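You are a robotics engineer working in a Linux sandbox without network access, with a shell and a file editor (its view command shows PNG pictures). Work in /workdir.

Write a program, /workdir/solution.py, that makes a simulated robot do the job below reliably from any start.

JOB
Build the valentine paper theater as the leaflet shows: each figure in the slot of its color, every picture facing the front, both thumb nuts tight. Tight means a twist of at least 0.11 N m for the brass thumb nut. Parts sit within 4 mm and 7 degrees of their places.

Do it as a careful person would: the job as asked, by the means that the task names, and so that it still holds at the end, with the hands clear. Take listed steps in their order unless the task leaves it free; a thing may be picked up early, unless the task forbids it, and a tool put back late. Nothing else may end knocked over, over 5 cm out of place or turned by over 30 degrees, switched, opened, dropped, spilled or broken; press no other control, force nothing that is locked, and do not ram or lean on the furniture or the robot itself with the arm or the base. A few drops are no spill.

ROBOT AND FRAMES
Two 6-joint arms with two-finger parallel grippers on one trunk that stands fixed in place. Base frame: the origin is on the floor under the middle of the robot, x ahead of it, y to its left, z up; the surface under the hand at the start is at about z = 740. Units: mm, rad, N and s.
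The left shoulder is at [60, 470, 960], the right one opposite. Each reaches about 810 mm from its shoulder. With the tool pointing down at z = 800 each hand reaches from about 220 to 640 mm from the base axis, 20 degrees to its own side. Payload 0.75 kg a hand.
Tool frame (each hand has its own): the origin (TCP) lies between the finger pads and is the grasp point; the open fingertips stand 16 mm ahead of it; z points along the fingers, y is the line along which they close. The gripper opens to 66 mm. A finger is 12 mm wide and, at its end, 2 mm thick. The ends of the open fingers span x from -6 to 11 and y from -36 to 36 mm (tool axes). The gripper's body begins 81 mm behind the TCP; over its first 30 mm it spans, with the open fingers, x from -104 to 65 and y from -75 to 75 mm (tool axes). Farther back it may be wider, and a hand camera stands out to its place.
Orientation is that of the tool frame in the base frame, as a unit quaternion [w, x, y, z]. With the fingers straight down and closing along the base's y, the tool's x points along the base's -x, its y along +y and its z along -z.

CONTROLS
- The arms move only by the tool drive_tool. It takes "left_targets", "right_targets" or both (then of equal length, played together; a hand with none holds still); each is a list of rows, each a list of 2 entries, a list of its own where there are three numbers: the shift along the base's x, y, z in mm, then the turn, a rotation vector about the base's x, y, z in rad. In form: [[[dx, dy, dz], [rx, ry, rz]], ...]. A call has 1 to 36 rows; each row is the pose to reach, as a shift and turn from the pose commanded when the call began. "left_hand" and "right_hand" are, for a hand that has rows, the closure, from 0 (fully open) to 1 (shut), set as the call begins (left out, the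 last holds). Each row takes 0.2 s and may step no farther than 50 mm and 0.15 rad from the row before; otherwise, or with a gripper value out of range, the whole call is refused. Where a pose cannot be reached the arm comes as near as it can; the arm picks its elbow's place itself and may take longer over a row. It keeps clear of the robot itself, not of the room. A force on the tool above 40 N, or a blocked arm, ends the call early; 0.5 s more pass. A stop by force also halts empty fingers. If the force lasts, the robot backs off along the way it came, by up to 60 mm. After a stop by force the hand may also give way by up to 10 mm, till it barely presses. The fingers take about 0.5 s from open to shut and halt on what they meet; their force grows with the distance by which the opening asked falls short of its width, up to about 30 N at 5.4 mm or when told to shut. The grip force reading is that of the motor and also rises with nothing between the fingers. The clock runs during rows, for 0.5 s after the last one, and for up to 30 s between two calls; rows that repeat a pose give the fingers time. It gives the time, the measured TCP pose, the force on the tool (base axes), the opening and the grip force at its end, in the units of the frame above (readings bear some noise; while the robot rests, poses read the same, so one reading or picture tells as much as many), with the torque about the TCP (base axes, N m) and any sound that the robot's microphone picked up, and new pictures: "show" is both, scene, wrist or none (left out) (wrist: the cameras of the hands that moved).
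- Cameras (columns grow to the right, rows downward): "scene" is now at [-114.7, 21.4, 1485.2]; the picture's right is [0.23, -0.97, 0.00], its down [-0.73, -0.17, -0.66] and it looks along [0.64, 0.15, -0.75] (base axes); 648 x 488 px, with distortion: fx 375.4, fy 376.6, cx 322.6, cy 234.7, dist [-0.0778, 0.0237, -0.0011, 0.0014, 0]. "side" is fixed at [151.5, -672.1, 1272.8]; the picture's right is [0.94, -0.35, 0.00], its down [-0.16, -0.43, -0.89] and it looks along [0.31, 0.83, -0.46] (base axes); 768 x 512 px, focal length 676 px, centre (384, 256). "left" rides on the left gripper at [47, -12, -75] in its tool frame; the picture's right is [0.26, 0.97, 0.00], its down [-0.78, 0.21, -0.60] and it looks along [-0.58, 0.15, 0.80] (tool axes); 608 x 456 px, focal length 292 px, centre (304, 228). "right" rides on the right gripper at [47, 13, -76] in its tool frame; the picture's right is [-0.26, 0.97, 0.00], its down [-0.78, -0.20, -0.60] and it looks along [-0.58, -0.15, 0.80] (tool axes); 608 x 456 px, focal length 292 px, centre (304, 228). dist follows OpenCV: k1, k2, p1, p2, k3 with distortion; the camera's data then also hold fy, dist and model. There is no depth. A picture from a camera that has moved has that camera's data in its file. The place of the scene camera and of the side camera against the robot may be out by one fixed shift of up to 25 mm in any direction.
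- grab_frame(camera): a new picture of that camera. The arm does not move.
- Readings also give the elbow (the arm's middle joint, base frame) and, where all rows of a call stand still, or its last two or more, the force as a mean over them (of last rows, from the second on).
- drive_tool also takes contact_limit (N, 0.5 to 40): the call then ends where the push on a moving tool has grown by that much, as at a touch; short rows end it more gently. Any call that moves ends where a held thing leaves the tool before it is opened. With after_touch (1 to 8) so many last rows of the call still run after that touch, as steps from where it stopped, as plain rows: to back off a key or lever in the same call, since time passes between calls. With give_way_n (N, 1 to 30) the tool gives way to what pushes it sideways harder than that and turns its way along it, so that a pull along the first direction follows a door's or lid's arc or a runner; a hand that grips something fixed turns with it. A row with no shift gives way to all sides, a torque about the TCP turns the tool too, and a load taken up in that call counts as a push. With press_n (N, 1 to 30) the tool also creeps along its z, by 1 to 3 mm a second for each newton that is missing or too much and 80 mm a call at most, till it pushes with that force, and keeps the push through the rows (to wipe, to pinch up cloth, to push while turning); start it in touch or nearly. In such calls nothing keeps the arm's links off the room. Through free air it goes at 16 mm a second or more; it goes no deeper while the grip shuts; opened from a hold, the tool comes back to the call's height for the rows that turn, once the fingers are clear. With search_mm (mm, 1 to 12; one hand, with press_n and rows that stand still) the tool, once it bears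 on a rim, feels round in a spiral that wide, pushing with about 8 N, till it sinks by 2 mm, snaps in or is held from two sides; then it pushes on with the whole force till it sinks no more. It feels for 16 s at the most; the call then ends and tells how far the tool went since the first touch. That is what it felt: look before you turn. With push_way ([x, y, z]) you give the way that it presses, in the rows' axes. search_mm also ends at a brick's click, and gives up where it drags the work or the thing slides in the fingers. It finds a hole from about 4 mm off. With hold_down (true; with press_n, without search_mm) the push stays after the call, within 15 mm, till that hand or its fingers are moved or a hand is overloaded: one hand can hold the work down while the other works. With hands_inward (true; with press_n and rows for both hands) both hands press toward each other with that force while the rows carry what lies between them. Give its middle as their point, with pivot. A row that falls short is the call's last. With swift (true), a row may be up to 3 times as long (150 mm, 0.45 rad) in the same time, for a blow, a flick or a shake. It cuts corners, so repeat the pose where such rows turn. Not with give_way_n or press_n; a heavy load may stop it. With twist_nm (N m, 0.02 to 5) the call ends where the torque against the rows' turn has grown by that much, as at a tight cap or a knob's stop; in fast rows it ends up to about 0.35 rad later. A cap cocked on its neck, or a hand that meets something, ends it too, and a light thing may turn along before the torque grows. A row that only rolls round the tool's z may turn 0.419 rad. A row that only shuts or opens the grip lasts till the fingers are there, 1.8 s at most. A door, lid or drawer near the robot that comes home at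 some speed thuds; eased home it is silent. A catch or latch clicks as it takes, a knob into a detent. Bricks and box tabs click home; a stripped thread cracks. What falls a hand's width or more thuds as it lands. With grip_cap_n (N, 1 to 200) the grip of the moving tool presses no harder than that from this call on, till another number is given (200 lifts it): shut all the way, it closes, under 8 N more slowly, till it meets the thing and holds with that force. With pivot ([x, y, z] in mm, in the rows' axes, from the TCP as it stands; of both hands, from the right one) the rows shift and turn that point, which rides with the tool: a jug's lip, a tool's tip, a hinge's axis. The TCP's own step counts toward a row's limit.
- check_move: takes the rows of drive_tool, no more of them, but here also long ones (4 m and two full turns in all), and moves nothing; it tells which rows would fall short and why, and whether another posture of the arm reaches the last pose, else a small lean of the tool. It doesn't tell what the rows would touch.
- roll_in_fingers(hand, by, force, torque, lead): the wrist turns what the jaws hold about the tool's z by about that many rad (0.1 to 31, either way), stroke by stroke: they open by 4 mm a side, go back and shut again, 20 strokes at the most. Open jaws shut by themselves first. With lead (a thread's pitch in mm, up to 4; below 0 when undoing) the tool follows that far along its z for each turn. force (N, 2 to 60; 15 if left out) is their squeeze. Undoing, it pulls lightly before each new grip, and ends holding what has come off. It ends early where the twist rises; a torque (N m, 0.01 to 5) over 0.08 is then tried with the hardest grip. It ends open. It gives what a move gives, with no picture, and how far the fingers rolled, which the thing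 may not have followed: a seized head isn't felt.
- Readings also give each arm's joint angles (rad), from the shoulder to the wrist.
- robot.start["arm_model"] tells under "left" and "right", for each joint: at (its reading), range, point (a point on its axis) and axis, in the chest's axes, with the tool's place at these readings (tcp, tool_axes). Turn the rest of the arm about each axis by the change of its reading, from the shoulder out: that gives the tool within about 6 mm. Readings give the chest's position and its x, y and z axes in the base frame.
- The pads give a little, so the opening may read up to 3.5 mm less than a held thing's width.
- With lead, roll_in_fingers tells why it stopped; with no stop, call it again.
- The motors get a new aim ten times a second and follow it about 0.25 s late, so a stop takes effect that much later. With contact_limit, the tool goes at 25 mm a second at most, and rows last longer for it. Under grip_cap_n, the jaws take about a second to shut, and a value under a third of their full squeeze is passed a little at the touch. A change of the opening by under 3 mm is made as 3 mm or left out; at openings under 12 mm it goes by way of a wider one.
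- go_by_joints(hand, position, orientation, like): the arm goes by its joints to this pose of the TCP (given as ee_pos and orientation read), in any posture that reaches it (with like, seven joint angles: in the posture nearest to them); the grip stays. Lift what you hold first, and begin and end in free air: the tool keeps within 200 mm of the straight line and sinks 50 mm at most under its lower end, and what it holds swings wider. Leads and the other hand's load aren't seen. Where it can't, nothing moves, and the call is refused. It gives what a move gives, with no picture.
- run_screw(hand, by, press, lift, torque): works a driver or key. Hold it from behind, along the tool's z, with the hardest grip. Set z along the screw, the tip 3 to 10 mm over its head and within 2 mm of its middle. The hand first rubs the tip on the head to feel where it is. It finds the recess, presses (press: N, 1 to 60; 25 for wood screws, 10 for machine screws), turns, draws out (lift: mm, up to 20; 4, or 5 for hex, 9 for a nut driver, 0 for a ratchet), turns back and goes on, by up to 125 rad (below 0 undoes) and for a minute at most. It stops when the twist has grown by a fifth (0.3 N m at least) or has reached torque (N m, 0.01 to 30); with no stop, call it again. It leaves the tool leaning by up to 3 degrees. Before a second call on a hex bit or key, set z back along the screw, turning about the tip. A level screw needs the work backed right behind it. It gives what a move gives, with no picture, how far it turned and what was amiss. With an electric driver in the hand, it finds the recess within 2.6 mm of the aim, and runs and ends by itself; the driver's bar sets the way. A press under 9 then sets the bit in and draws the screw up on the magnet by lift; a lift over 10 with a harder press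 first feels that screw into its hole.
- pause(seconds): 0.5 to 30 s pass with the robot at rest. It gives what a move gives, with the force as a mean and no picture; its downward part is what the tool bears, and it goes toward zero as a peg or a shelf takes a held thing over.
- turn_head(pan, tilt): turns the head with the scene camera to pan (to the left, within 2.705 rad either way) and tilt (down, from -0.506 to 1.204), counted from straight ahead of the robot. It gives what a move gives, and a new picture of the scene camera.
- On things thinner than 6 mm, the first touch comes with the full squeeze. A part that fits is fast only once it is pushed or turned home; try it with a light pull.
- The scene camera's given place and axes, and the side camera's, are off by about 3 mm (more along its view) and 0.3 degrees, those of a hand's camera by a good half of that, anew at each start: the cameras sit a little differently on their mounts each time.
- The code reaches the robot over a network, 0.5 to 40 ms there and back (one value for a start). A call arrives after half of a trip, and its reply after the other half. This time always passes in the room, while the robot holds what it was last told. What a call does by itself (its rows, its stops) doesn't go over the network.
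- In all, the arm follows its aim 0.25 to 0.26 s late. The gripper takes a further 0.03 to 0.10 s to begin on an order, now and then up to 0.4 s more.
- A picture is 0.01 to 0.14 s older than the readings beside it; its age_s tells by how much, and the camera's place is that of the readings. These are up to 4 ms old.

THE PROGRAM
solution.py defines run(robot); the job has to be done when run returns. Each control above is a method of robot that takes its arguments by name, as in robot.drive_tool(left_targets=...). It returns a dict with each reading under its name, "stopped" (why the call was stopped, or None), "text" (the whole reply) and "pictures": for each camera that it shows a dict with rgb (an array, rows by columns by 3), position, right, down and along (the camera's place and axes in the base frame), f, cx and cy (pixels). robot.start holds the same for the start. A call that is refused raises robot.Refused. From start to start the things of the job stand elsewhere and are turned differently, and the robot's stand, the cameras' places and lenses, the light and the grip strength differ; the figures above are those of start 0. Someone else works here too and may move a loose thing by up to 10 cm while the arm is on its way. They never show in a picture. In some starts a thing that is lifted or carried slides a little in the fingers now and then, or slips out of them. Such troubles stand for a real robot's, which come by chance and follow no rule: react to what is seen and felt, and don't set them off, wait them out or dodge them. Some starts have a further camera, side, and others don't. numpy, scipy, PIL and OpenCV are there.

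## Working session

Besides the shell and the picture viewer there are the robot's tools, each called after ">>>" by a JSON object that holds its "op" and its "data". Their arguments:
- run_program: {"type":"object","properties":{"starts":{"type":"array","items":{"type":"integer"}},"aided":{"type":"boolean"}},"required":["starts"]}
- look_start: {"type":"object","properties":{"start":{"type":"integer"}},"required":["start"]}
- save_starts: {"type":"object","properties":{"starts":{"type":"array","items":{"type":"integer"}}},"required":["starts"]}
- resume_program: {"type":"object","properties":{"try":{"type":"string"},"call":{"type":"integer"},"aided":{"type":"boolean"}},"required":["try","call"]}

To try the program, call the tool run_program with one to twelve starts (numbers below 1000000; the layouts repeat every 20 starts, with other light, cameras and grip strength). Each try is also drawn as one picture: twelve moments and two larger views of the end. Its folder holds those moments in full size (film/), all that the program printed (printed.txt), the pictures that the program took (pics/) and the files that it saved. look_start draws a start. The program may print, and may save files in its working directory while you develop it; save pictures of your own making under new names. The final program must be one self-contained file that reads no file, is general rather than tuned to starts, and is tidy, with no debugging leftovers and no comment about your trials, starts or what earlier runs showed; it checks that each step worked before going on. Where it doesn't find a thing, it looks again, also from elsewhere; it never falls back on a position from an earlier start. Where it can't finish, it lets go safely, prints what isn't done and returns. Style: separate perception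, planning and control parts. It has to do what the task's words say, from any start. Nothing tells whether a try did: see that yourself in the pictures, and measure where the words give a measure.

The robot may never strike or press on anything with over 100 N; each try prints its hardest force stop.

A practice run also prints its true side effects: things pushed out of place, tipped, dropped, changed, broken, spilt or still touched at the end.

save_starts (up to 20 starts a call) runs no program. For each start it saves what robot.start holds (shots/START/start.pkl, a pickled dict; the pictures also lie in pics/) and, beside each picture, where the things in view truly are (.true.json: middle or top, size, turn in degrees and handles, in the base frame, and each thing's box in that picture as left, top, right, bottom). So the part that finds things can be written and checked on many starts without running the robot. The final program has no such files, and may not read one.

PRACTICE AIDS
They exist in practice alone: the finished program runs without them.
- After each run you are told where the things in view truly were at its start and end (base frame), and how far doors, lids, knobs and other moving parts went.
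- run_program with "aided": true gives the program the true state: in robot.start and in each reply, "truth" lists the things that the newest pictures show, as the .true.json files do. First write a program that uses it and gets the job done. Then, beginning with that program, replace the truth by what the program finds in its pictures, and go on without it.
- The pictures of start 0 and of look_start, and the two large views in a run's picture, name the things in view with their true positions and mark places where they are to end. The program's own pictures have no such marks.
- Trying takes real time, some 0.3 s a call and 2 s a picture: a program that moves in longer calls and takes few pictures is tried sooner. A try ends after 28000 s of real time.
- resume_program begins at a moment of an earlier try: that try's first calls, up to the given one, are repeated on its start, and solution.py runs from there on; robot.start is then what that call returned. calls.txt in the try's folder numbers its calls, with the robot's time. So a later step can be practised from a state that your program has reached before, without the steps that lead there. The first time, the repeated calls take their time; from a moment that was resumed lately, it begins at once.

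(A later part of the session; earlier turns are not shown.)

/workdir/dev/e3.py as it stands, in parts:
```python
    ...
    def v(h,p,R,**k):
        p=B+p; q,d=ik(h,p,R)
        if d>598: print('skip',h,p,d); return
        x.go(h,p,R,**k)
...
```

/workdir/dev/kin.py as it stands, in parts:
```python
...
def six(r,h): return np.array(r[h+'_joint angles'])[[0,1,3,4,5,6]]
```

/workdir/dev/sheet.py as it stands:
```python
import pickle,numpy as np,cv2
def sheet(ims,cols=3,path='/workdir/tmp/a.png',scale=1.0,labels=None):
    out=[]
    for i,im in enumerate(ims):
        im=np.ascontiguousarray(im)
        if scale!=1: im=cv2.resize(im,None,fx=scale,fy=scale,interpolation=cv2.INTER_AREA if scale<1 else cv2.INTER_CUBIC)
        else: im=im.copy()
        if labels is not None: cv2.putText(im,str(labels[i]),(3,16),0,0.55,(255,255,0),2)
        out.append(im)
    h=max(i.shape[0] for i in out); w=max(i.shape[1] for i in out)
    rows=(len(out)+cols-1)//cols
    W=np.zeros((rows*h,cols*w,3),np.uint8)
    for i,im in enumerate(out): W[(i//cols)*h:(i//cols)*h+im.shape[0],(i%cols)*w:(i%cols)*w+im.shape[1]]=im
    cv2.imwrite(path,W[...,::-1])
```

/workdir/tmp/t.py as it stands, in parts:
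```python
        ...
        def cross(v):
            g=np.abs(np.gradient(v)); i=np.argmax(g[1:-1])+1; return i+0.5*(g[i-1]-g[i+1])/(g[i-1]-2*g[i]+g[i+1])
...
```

```bash
cd /workdir; mkdir -p src; cat > src/a_math.py <<'EOF'
import numpy as np
import cv2
from scipy.spatial.transform import Rotation


# ============================================================================
# Poses: 4 x 4 matrices, lengths in mm
# ============================================================================

EX, EY, EZ = np.eye(3)
DEG = np.pi / 180


def turn(vector):
    return Rotation.from_rotvec(vector).as_matrix()


def turn_vector(matrix):
    return Rotation.from_matrix(matrix[:3, :3]).as_rotvec()


def pose(position=(0, 0, 0), rotation=None):
    result = np.eye(4)
    result[:3, 3] = position
    if rotation is not None:
        result[:3, :3] = rotation
    return result


def inverse(frame):
    return pose(-frame[:3, :3].T @ frame[:3, 3], frame[:3, :3].T)


def apply(frame, points):
    return np.asarray(points, float) @ frame[:3, :3].T + frame[:3, 3]


def step(six):
    """The pose for a shift (first three) and a rotation vector (last three)."""
    return pose(six[:3], turn(six[3:]))


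def as_six(frame):
    return np.r_[frame[:3, 3], turn_vector(frame)]


def shifted(frame, shift):
    return pose(shift) @ frame


def unit(vector):
    return np.asarray(vector, float) / (np.linalg.norm(vector, axis=-1, keepdims=True) + 1e-12)


def heading(frame):
    return np.arctan2(frame[1, 0], frame[0, 0])


def wrapped(angle, period=2 * np.pi):
    return (angle + period / 2) % period - period / 2
EOF
cat > src/b_shape.py <<'EOF'


# ============================================================================
# Shapes: flat coloured faces with sample points along their outlines
# ============================================================================

class Shape:
    SPACING = 1.5

    def __init__(self):
        self.faces = []
        self.samples = []

    def face(self, corners, colour, layer=0, edges=True):
        """Add a face, its corners counter-clockwise from outside. Higher layers are painted on top."""
        corners = np.asarray(corners, float)
        following = np.roll(corners, -1, 0)
        normal = unit(np.cross(corners, following).sum(0))
        for k, (a, b) in enumerate(zip(corners, following)):
            length = np.linalg.norm(b - a)
            if length < 0.5 or not (edges[k] if isinstance(edges, list) else edges):
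                continue
            count = max(1, int(length / self.SPACING))
            for t in (np.arange(count) + 0.5) / count:
                self.samples.append([*(a + t * (b - a)), *np.cross(normal, (b - a) / length),
                                     *(b - a) / length, len(self.faces)])
        self.faces.append((corners, normal, np.array(colour, float), layer))
        return self

    def prism(self, outline, axis, low, high, sides, low_colour=None, high_colour=None, smooth=False):
        """Add an outline, given in the two axes that follow `axis`, drawn out from low to high."""
        outline = np.asarray(outline, float)
        following = np.roll(outline, -1, 0)
        if (outline[:, 0] * following[:, 1] - outline[:, 1] * following[:, 0]).sum() < 0:
            outline = outline[::-1]
        lower, upper = lift(outline, axis, low), lift(outline, axis, high)
        self.face(upper, sides if high_colour is None else high_colour)
        self.face(lower[::-1], sides if low_colour is None else low_colour)
        for k in range(len(outline)):
            n = (k + 1) % len(outline)
            self.face([lower[k], lower[n], upper[n], upper[k]], sides, edges=[True, not smooth] * 2)
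        return self

    def box(self, centre, size, low, high, sides, top=None):
        return self.prism(rectangle(centre, size), 2, low, high, sides, None, top)

    def paint(self, outline, height, colour, layer=1, edges=True):
        return self.face(lift(outline, 2, height), colour, layer, edges)

    def finish(self):
        self.samples = np.array(self.samples).reshape(-1, 10)
        self.corners = np.concatenate([face[0] for face in self.faces])
        self.starts = np.cumsum([0] + [len(face[0]) for face in self.faces])
        self.normals = np.array([face[1] for face in self.faces])
        self.colours = np.array([face[2] for face in self.faces])
        return self


def lift(outline, axis, level):
    return np.roll(np.c_[outline, np.full(len(outline), float(level))], axis + 1, 1)


def rectangle(centre, size):
    return np.array(centre, float) + np.array([[-1, -1], [1, -1], [1, 1], [-1, 1]]) * np.array(size) / 2


def circle(centre, diameter, count=20):
    angles = np.arange(count) * 2 * np.pi / count
    return np.array(centre, float) + diameter / 2 * np.c_[np.cos(angles), np.sin(angles)]
EOF
cat > src/d_vision.py <<'EOF'


# ============================================================================
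# Perception: drawing the model into a camera and fitting it to the edges seen
# ============================================================================

OPPONENT = np.array([[0.25, 0.25, 0.25], [0.7, 0.0, -0.7], [-0.45, 0.9, -0.45]], np.float32)


class View:
    """A picture without lens distortion, and the pose believed for its camera."""

    def __init__(self, picture):
        self.f, self.centre = float(picture["f"]), np.array([picture["cx"], picture["cy"]], float) - 0.5
        rgb = np.ascontiguousarray(picture["rgb"])
        if picture.get("dist") is not None:
            lens = np.array([[self.f, 0, self.centre[0]], [0, picture.get("fy", self.f), self.centre[1]], [0, 0, 1]])
            plain = lens.copy()
            plain[1, 1] = self.f
            rgb = cv2.undistort(rgb, lens, np.array(picture["dist"], float), None, plain)
        self.rgb = rgb
        self.height, self.width = rgb.shape[:2]
        axes = np.array([picture["right"], picture["down"], picture["along"]], float).T
        self.given = pose(picture["position"], turn(turn_vector(axes)))
        self.pose = self.given.copy()
        self.channels = cv2.GaussianBlur(rgb.astype(np.float32) @ OPPONENT.T, (0, 0), 0.6)
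        self.robot = self.robot_mask()

    def robot_mask(self):
        """The large, nearly black areas: fingers and arms."""
        smooth = cv2.blur(self.rgb, (3, 3)).astype(np.float32)
        bright = smooth.max(2)
        limit = 0.4 * np.percentile(bright, 90)
        dark = (bright < limit) & (smooth[..., 0] - smooth[..., 2] < 0.2 * limit)
        dark = cv2.morphologyEx(dark.astype(np.uint8), cv2.MORPH_OPEN, np.ones((7, 7), np.uint8))
        return cv2.dilate(dark, np.ones((7, 7), np.uint8)) > 0

    def pixels(self, in_camera):
        return self.f * in_camera[..., :2] / np.maximum(in_camera[..., 2:], 1e-3) + self.centre

    def project(self, points):
        return self.pixels(apply(inverse(self.pose), points))

    def on_level(self, pixels, height):
        rays = np.c_[(np.atleast_2d(pixels) - self.centre) / self.f, np.ones(len(np.atleast_2d(pixels)))]
        rays = rays @ self.pose[:3, :3].T
        return self.pose[:3, 3] + rays * ((height - self.pose[2, 3]) / rays[:, 2:])

    def inside(self, pixels, margin=2):
        return ((pixels >= margin) & (pixels < np.array([self.width, self.height]) - 1 - margin)).all(-1)


def look_up(image, pixels):
    index = np.rint(pixels).astype(int)
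    return image[np.clip(index[..., 1], 0, image.shape[0] - 1), np.clip(index[..., 0], 0, image.shape[1] - 1)]


def interpolate(image, pixels):
    pixels = pixels.astype(np.float32)
    return cv2.remap(image, pixels[..., 0], pixels[..., 1], cv2.INTER_CUBIC, borderMode=cv2.BORDER_REPLICATE)


def clip_near(corners, near=8.0):
    kept = []
    for a, b in zip(corners, np.roll(corners, -1, 0)):
        if a[2] >= near:
            kept.append(a)
        if (a[2] >= near) != (b[2] >= near):
            kept.append(a + (b - a) * (near - a[2]) / (b[2] - a[2]))
    return np.array(kept)


class Drawing:
    """The bodies as a camera would see them: at each pixel the number of a face, and its colour."""

    def __init__(self, view, bodies):
        size = np.array([view.width, view.height])
        self.nearness = np.zeros((view.height, view.width), np.float32)
        self.face = np.zeros((view.height, view.width), np.int32)
        self.first = {}
        colours = [np.array([[130.0, 118.0, 110.0]])]
        to_camera = inverse(view.pose)
        for body in bodies:
            shape, frame = body.shape, to_camera @ body.pose
            self.first[body] = first = sum(len(c) for c in colours)
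            upward = shape.normals @ body.pose[2, :3]
            colours.append(shape.colours * (0.68 + 0.32 * upward[:, None]))
            corners, normals = apply(frame, shape.corners), shape.normals @ frame[:3, :3].T
            distance = (normals * corners[shape.starts[:-1]]).sum(1)
            for k in np.flatnonzero(distance < -1e-3):
                own = corners[shape.starts[k]:shape.starts[k + 1]]
                if own[:, 2].min() < 8:
                    own = clip_near(own)
                    if len(own) < 3:
                        continue
                outline = view.pixels(own)
                low = np.clip(np.floor(outline.min(0)), 0, size).astype(int)
                high = np.clip(np.ceil(outline.max(0)) + 1, 0, size).astype(int)
                if (high <= low).any():
                    continue
                mask = np.zeros((high - low)[::-1], np.uint8)
                cv2.fillPoly(mask, [np.rint((outline - low) * 16).astype(np.int32)], 1, shift=4)
                plane = normals[k] / distance[k]
                across, down = ((np.arange(low[i], high[i], dtype=np.float32) - view.centre[i]) / view.f for i in (0, 1))
                near = np.minimum(plane[0] * across + (plane[1] * down + plane[2])[:, None], 1 / own[:, 2].min())
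                near *= 1 + 0.002 * shape.faces[k][3]
                window = np.s_[low[1]:high[1], low[0]:high[0]]
                front = (mask > 0) & (near > self.nearness[window])
                self.nearness[window][front] = near[front]
                self.face[window][front] = first + k
        self.colours = np.concatenate(colours)

    def covered_by(self, body):
        return (self.face >= self.first[body]) & (self.face < self.first[body] + len(body.shape.faces))


class Edges:
    """The visible outline points of some bodies, each with the image edges found near it."""

    CANDIDATES = 4

    def __init__(self, view, drawing, bodies, reach, spacing=3.0):
        self.view = view
        found = [self.visible(drawing, body, spacing) for body in bodies]
        self.body = np.concatenate([np.full(len(f[0]), k) for k, f in enumerate(found)])
        self.local, self.pixel, self.normal, self.contrast = (np.concatenate(part) for part in zip(*found))
        self.bodies = bodies
        self.search(int(np.ceil(reach)))

    def visible(self, drawing, body, spacing):
        view, samples = self.view, body.shape.samples
        frame = inverse(view.pose) @ body.pose
        points = apply(frame, samples[:, :3])
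        pixel = view.pixels(points)
        keep = (points[:, 2] > 15) & view.inside(pixel, 4)
        samples, points, pixel = samples[keep], points[keep], pixel[keep]
        inward, tangent = (view.pixels(points + 0.1 * samples[:, k:k + 3] @ frame[:3, :3].T) - pixel for k in (3, 6))
        normal = unit(np.c_[-tangent[:, 1], tangent[:, 0]])
        normal *= -np.sign((normal * inward).sum(1, keepdims=True))
        inner, outer = pixel - 1.3 * normal, pixel + 1.6 * normal
        own, other = look_up(drawing.face, inner), look_up(drawing.face, outer)
        contrast = (drawing.colours[other] - drawing.colours[own]) @ OPPONENT.T
        keep = ((own == drawing.first[body] + samples[:, 9]) & (np.linalg.norm(contrast, axis=1) > 14)
                & (look_up(drawing.nearness, outer) * points[:, 2] < 1.06) & ~look_up(view.robot, pixel))
        keep = np.flatnonzero(keep)
        cells = np.floor(pixel[keep] / spacing).astype(int) @ [1, 4096]
        keep = keep[np.unique(cells, return_index=True)[1]]
        return samples[keep, :3], pixel[keep], normal[keep], contrast[keep]

    def search(self, reach):
        """Along each normal, the strongest colour steps that go the way the model expects."""
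        count = len(self.pixel)
        self.offset, self.strength = np.zeros((2, count, self.CANDIDATES))
        if count == 0:
            return
        along = np.arange(-reach - 2, reach + 2.1, 0.5)
        line = self.pixel[:, None] + along[None, :, None] * self.normal[:, None]
        sideways = np.c_[-self.normal[:, 1], self.normal[:, 0]][:, None]
        profile = sum(interpolate(self.view.channels, line + s * sideways) for s in (-1, 0, 1)) / 3
        slope = (profile[:, 2:] - profile[:, :-2])
        size = np.linalg.norm(self.contrast, axis=1)[:, None]
        response = np.einsum("nsc,nc->ns", slope, self.contrast) / size
        match = np.clip(response / (np.linalg.norm(slope, axis=2) + 1e-6), 0, 1)
        usable = self.view.inside(line[:, 1:-1]) & ~look_up(self.view.robot, line[:, 1:-1])
        before, here, after = response[:, :-2], response[:, 1:-1], response[:, 2:]
        peak = (here > before) & (here >= after) & (here > 2.0) & usable[:, 1:-1]
        strength = np.where(peak, np.clip(here / (0.17 * size + 2), 0, 1) ** 2 * match[:, 1:-1] ** 3, 0)
        offset = along[2:-2] + 0.25 * (before - after) / np.minimum(before - 2 * here + after, -1e-6)
        best = np.argsort(-strength, 1)[:, :self.CANDIDATES]
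        self.strength = np.take_along_axis(strength, best, 1)
        self.offset = np.where(self.strength > 0, np.take_along_axis(offset, best, 1), 0)

    def slopes(self, frame, chosen):
        """Pixels along the normal for each unit of a small motion of the chosen points, given in `frame`."""
        world = np.zeros((len(self.local), 3))
        for k, body in enumerate(self.bodies):
            world[self.body == k] = apply(body.pose, self.local[self.body == k])
        points = apply(inverse(self.view.pose), world)
        depth = points[:, 2:]
        gradient = np.c_[self.normal, -(self.normal * points[:, :2]).sum(1, keepdims=True) / depth] * self.view.f / depth
        gradient = gradient @ self.view.pose[:3, :3].T @ frame[:3, :3]
        return np.c_[gradient, np.cross(apply(inverse(frame), world), gradient)] * chosen[:, None]


def solve_edges(slopes, offset, strength, prior, centre, reach, search=0):
    """The most likely values of the unknowns, with their information matrix and each point's agreement."""
    weight_of_prior = np.linalg.inv(prior)
    values = np.zeros(len(centre))
    width = max(reach / 2.5, 0.8)
    if search:
        rng = np.random.default_rng(0)
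        some = rng.permutation(len(slopes))[:250]
        spread = np.linalg.cholesky(prior)
        for shrink in (1.0, 0.4, 0.15):
            width = max(1.5, reach * shrink / 5)
            trials = values + np.r_[np.zeros((1, len(values))), rng.normal(size=(search, len(values)))] @ spread.T * shrink
            miss = offset[some].astype(np.float32) - (trials @ slopes[some].T).astype(np.float32)[..., None]
            score = (strength[some] / (1 + (miss / width) ** 2)).max(2).sum(1)
            score -= 0.3 * np.einsum("ni,ij,nj->n", trials - centre, weight_of_prior, trials - centre)
            values = trials[np.argmax(score)]
    for width in np.r_[np.geomspace(width, 0.7, 10), 0.7, 0.7]:
        miss = offset - (slopes @ values)[:, None]
        belief = strength * np.exp(-0.5 * (miss / width) ** 2)
        belief /= belief.sum(1, keepdims=True) + 0.08
        weight = belief.sum(1) / (1.4 * width) ** 2
        information = slopes.T @ (slopes * weight[:, None]) + weight_of_prior
        pull = slopes.T @ ((belief * miss).sum(1) / (1.4 * width) ** 2) + weight_of_prior @ (centre - values)
        values = values + np.linalg.solve(information, pull)
    return values, information, belief.sum(1)
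EOF
cat > dev/vis.py <<'EOF'
import sys,pickle,os
sys.path.insert(0,'/workdir/dev')
from sheet import *
def load_src(names=None):
    import glob
    src=''
    for f in sorted(glob.glob('/workdir/src/*.py')):
        if names is None or os.path.basename(f)[0] in names: src+=open(f).read()
    return src
def overlay(view,E,agree=None,scale=2,crop=None,flip=True):
    im=cv2.resize(view.rgb,None,fx=scale,fy=scale,interpolation=cv2.INTER_CUBIC)
    for k,p in enumerate(E.pixel):
        q=((p+0.5)*scale-0.5)
        c=(0,255,0) if agree is None or agree[k]>0.5 else (255,0,0)
        cv2.circle(im,(int(q[0]*16),int(q[1]*16)),int(12 if scale<4 else 20),c,-1,cv2.LINE_AA,4)
    if crop: im=im[crop[1]*scale:crop[3]*scale,crop[0]*scale:crop[2]*scale]
    return im[::-1,::-1] if flip else im
def rectify(view,origin,u,v,nu,nv,res):
    a,b=np.meshgrid((np.arange(int(nu*res))+0.5)/res,(np.arange(int(nv*res))+0.5)/res)
    P=np.array(origin,float)+a[...,None]*np.array(u,float)+b[...,None]*np.array(v,float)
    px=view.project(P.reshape(-1,3)).reshape(a.shape+(2,)).astype(np.float32)
    im=cv2.remap(view.rgb,px[...,0],px[...,1],cv2.INTER_CUBIC)
    ok=cv2.remap((~view.robot).astype(np.uint8),px[...,0],px[...,1],cv2.INTER_NEAREST)
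    return im,ok>0
def ticks(im,u0,du,v0,dv,res,every=10):
    im=np.ascontiguousarray(im).copy(); H,W=im.shape[:2]
    for val in range(-1000,1000,every):
        x=(val-u0)*du*res-0.5
        if 0<=x<W:
            for y in range(0,H,8): im[y,int(round(x))]=(255,255,0)
            cv2.putText(im,str(val),(int(x)+2,10),0,0.35,(255,255,0),1)
        y=(val-v0)*dv*res-0.5
        if 0<=y<H:
            im[int(round(y)),::8]=(255,255,0); cv2.putText(im,str(val),(0,int(y)-2),0,0.35,(255,255,0),1)
    return im
EOF
cat > tmp/t1.py <<'EOF'
import sys; sys.path.insert(0,'dev')
from vis import *; import time
exec(load_src('abd'))
np.set_printoptions(precision=2,suppress=True,linewidth=160)
class Body:
    def __init__(s,shape,p): s.shape=shape; s.pose=p
WOOD=(200,165,115); BLUE=(110,125,160); TABLE=(170,135,100)
B=pose([410,-27,0])
board=Body(Shape().box((0,0),(320,720),740,748,(150,120,90),BLUE).finish(),B)
table=Body(Shape().face(lift(rectangle((100,0),(700,1500)),2,740),TABLE,edges=False).finish(),B)
st=Shape().box((0,0),(116,172),748,764,(150,110,70),WOOD); st.face([(-58,86,748),(-58,-86,748),(-58,-86,764),(-58,86,764)],(190,80,110),1)
stage=Body(st.finish(),B@pose([41,0,0]))
def fitcam(v,bodies,used,sched=((45,3000),(12,0),(4,0),(3,0)),sig=(10,0.05)):
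    p0=v.pose.copy(); prior=np.diag([sig[0]**2]*3+[sig[1]**2]*3)
    for reach,search in sched:
        D=Drawing(v,bodies); E=Edges(v,D,used,reach)
        J=-E.slopes(v.pose,np.ones(len(E.pixel)))
        x,I,ag=solve_edges(J,E.offset,E.strength,prior,as_six(inverse(v.pose)@p0),reach,search)
        v.pose=v.pose@step(x)
    return E,ag
if __name__=='__main__':
  ims=[];lab=[];V=[]
  for run in ('005_start38','005_start18'):
    L=pickle.load(open(f'runs/{run}/log.pkl','rb'))
    for i in (2,3,4,10,11,14,25,26,27,33,34,37):
        h=L[i]['cmd'][0]; v=View(L[i]['pictures'][h]); t=time.time()
        E,ag=fitcam(v,[table,board,stage],[board,stage])
        print(i,round(time.time()-t,2),len(ag),ag.mean().round(2),v.pose[:3,3]-v.given[:3,3],turn_vector(v.pose@inverse(v.given))/DEG)
        if run[-2]=='3': ims.append(overlay(v,E,ag,1)); lab.append(i)
        V.append((run,i,v.pose))
  sheet(ims,4,labels=lab,scale=0.7); pickle.dump(V,open('tmp/V.pkl','wb'))
EOF
python3 tmp/t1.py
```

```text
2 0.23 421 0.73 [-1.68  7.87 -3.65] [-2.9  -4.15 -0.9 ]
3 0.18 423 0.68 [-2.79  8.13 -3.42] [-2.64 -3.39  0.41]
4 0.18 405 0.68 [-4.07  6.33 -1.17] [-1.46 -3.35  1.36]
10 0.17 475 0.67 [-2.23  5.05  3.32] [-4.47 -2.71 -0.46]
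11 0.18 457 0.49 [-5.4  17.27  5.96] [-5.11 -3.23 -0.61]
14 0.18 416 0.64 [0.57 2.73 3.45] [-3.49 -2.74  1.51]
25 0.17 422 0.77 [-1.62 -3.8  -3.31] [ 1.55 -2.8   1.03]
26 0.17 411 0.71 [-1.63 -4.48 -3.57] [ 1.46 -2.43  0.2 ]
27 0.17 408 0.76 [-2.15 -3.77 -3.  ] [ 0.91 -2.41 -0.16]
33 0.17 496 0.74 [-0.75 -6.15  1.06] [ 2.58 -1.87  0.77]
34 0.17 470 0.61 [-0.97 -3.02  1.23] [ 2.47 -2.03  0.76]
37 0.19 456 0.67 [ 1.18 -5.25  0.71] [ 2.01 -1.95 -0.44]
2 0.19 421 0.76 [-1.12  8.47 -3.2 ] [-3.31 -4.31 -0.9 ]
3 0.16 432 0.7 [-2.1   8.55 -2.89] [-3.02 -3.47  0.23]
4 0.16 376 0.73 [-3.43  6.98 -1.12] [-1.91 -3.49  1.16]
10 0.16 491 0.71 [-1.47  6.05  3.76] [-4.42 -2.88 -0.65]
11 0.16 451 0.51 [-5.43 20.78  6.84] [-5.18 -3.46 -0.82]
14 0.17 434 0.67 [1.08 3.99 3.89] [-3.43 -2.95  1.36]
25 0.16 420 0.76 [-3.36 -8.96 -1.2 ] [ 1.61 -2.4   0.92]
26 0.16 419 0.67 [-3.84 -9.37 -0.89] [ 1.54 -2.05  0.08]
27 0.16 409 0.69 [-4.42 -7.98 -0.06] [ 0.9  -2.02 -0.41]
33 0.16 491 0.75 [-4.93 -4.32  3.34] [ 2.72 -1.93  0.69]
34 0.16 464 0.57 [-1.58 17.42  1.49] [ 1.85 -1.55  0.35]
37 0.17 463 0.66 [-2.82 -3.11  3.37] [ 2.13 -1.97 -0.58]
```

View /workdir/tmp/a.png

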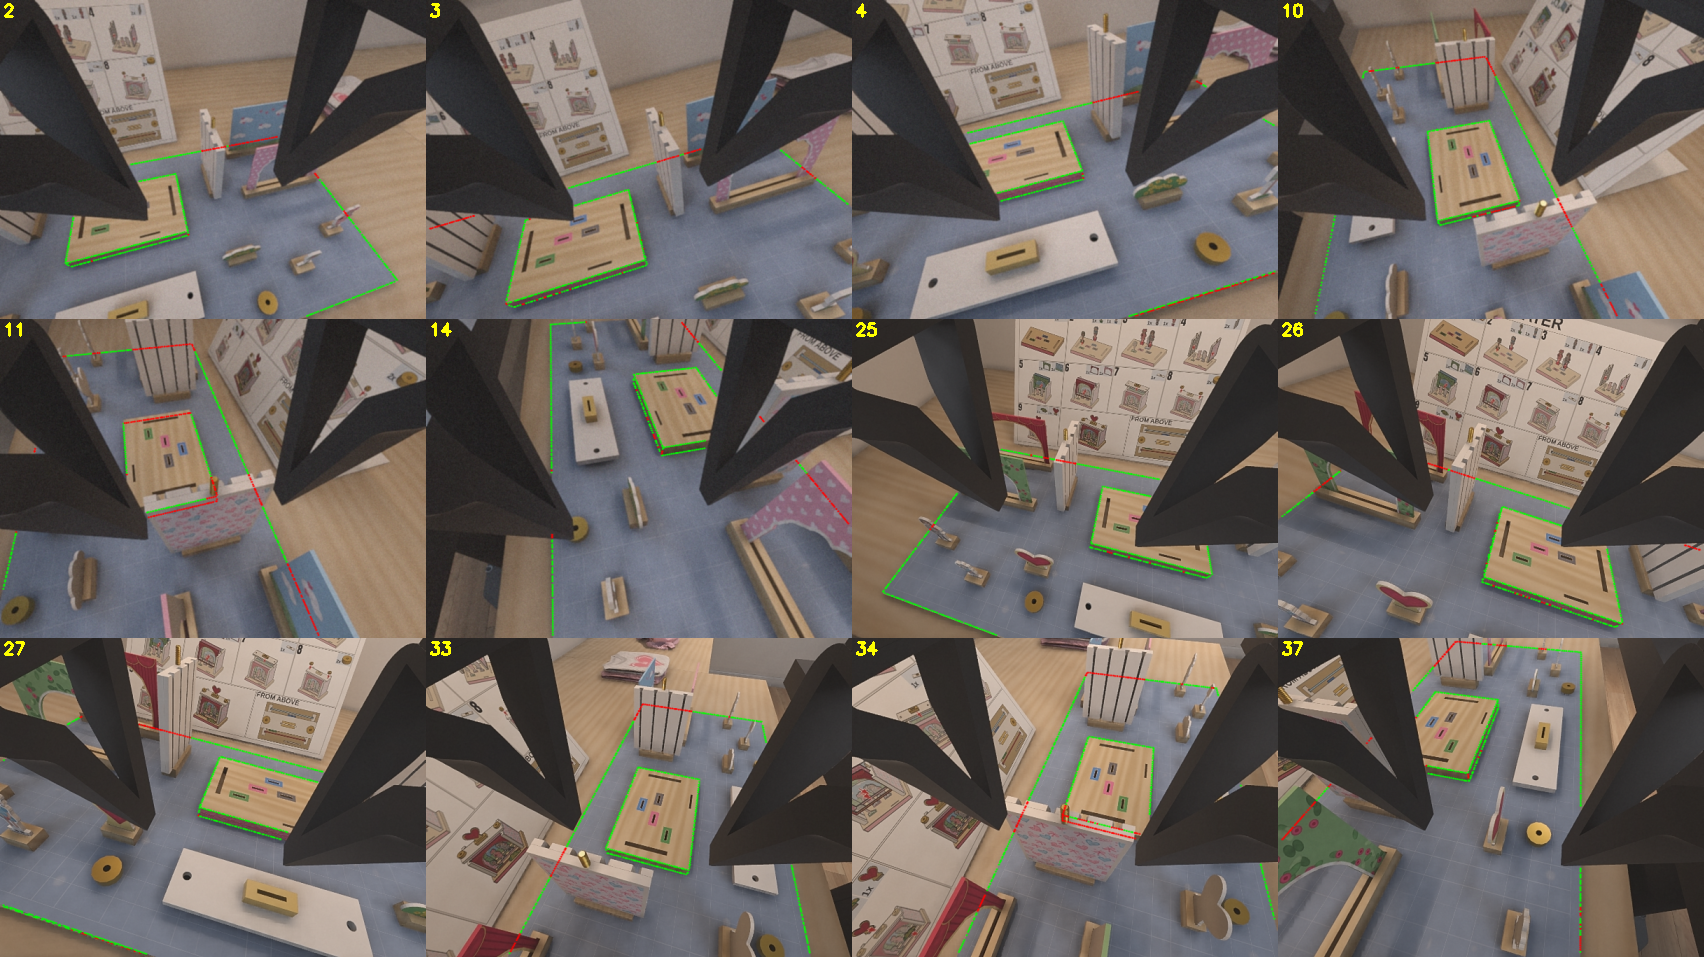

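```bash
cd /workdir; cat > tmp/t2.py <<'EOF'
exec(open('tmp/t1.py').read().split("if __name__")[0])
V=pickle.load(open('tmp/V.pkl','rb')); Ls={r:pickle.load(open(f'runs/{r}/log.pkl','rb')) for r in('005_start38','005_start18')}
views=[]
for run,i,p in V:
    if i in(11,34): continue
    r=Ls[run][i]; v=View(r['pictures'][r['cmd'][0]]); v.pose=p; v.i=i; views.append(v)
def med(vs,o,u,w,nu,nv,res):
    A=[]
    for v in vs:
        im,ok=rectify(v,o,u,w,nu,nv,res); im=im.astype(np.float32); im[~ok]=np.nan; A.append(im)
    return np.nan_to_num(np.nanmedian(A,0)).astype(np.uint8)
import warnings; warnings.simplefilter('ignore')
a=ticks(med([v for v in views if v.i in(3,10,26,33)],[451+62,-27+90,764],(0,-1,0),(-1,0,0),180,124,7),90,-1,62,-1,7)
b=ticks(med([v for v in views if v.i in(4,14,27,37)],[310+32,-27+90,764],(0,-1,0),(-1,0,0),180,64,7),90,-1,32,-1,7)
cv2.imwrite('tmp/a.png',np.vstack([a,b])[...,::-1])
c=ticks(med(views,[410+170,-27+370,748],(0,-1,0),(-1,0,0),740,340,2.4),370,-1,170,-1,2.4,40)
cv2.imwrite('tmp/b.png',c[...,::-1])
EOF
python3 tmp/t2.py
```

```text
Traceback (most recent call last):
  File "/workdir/tmp/t2.py", line 13, in <module>
    a=ticks(med([v for v in views if v.i in(3,10,26,33)],[451+62,-27+90,764],(0,-1,0),(-1,0,0),180,124,7),90,-1,62,-1,7)
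  File "/workdir/dev/vis.py", line 30, in ticks
    for y in range(0,H,8): im[y,int(round(x))]=(255,255,0)
                           ~~^^^^^^^^^^^^^^^^^
IndexError: index 1260 is out of bounds for axis 1 with size 1260
```

View /workdir/tmp/a.png

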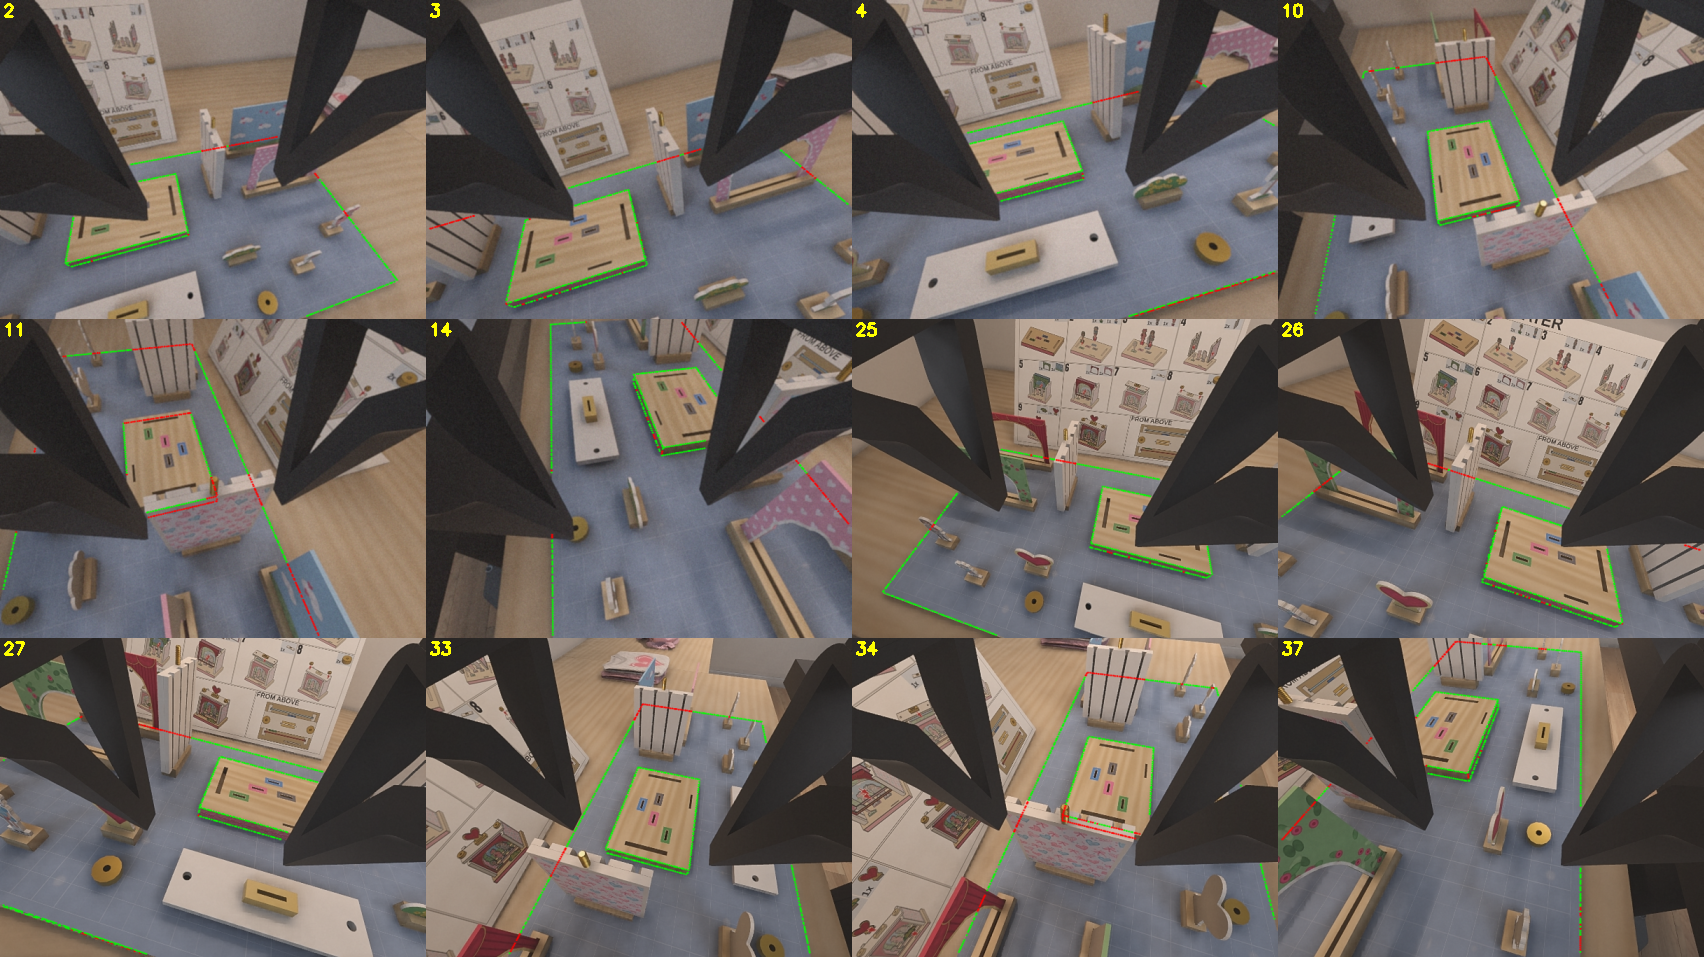

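```bash
cd /workdir; sed -i 's/if 0<=x<W:/if 0<=x<W-1:/; s/if 0<=y<H:/if 0<=y<H-1:/' dev/vis.py; python3 tmp/t2.py
```

```text
(no output)
```

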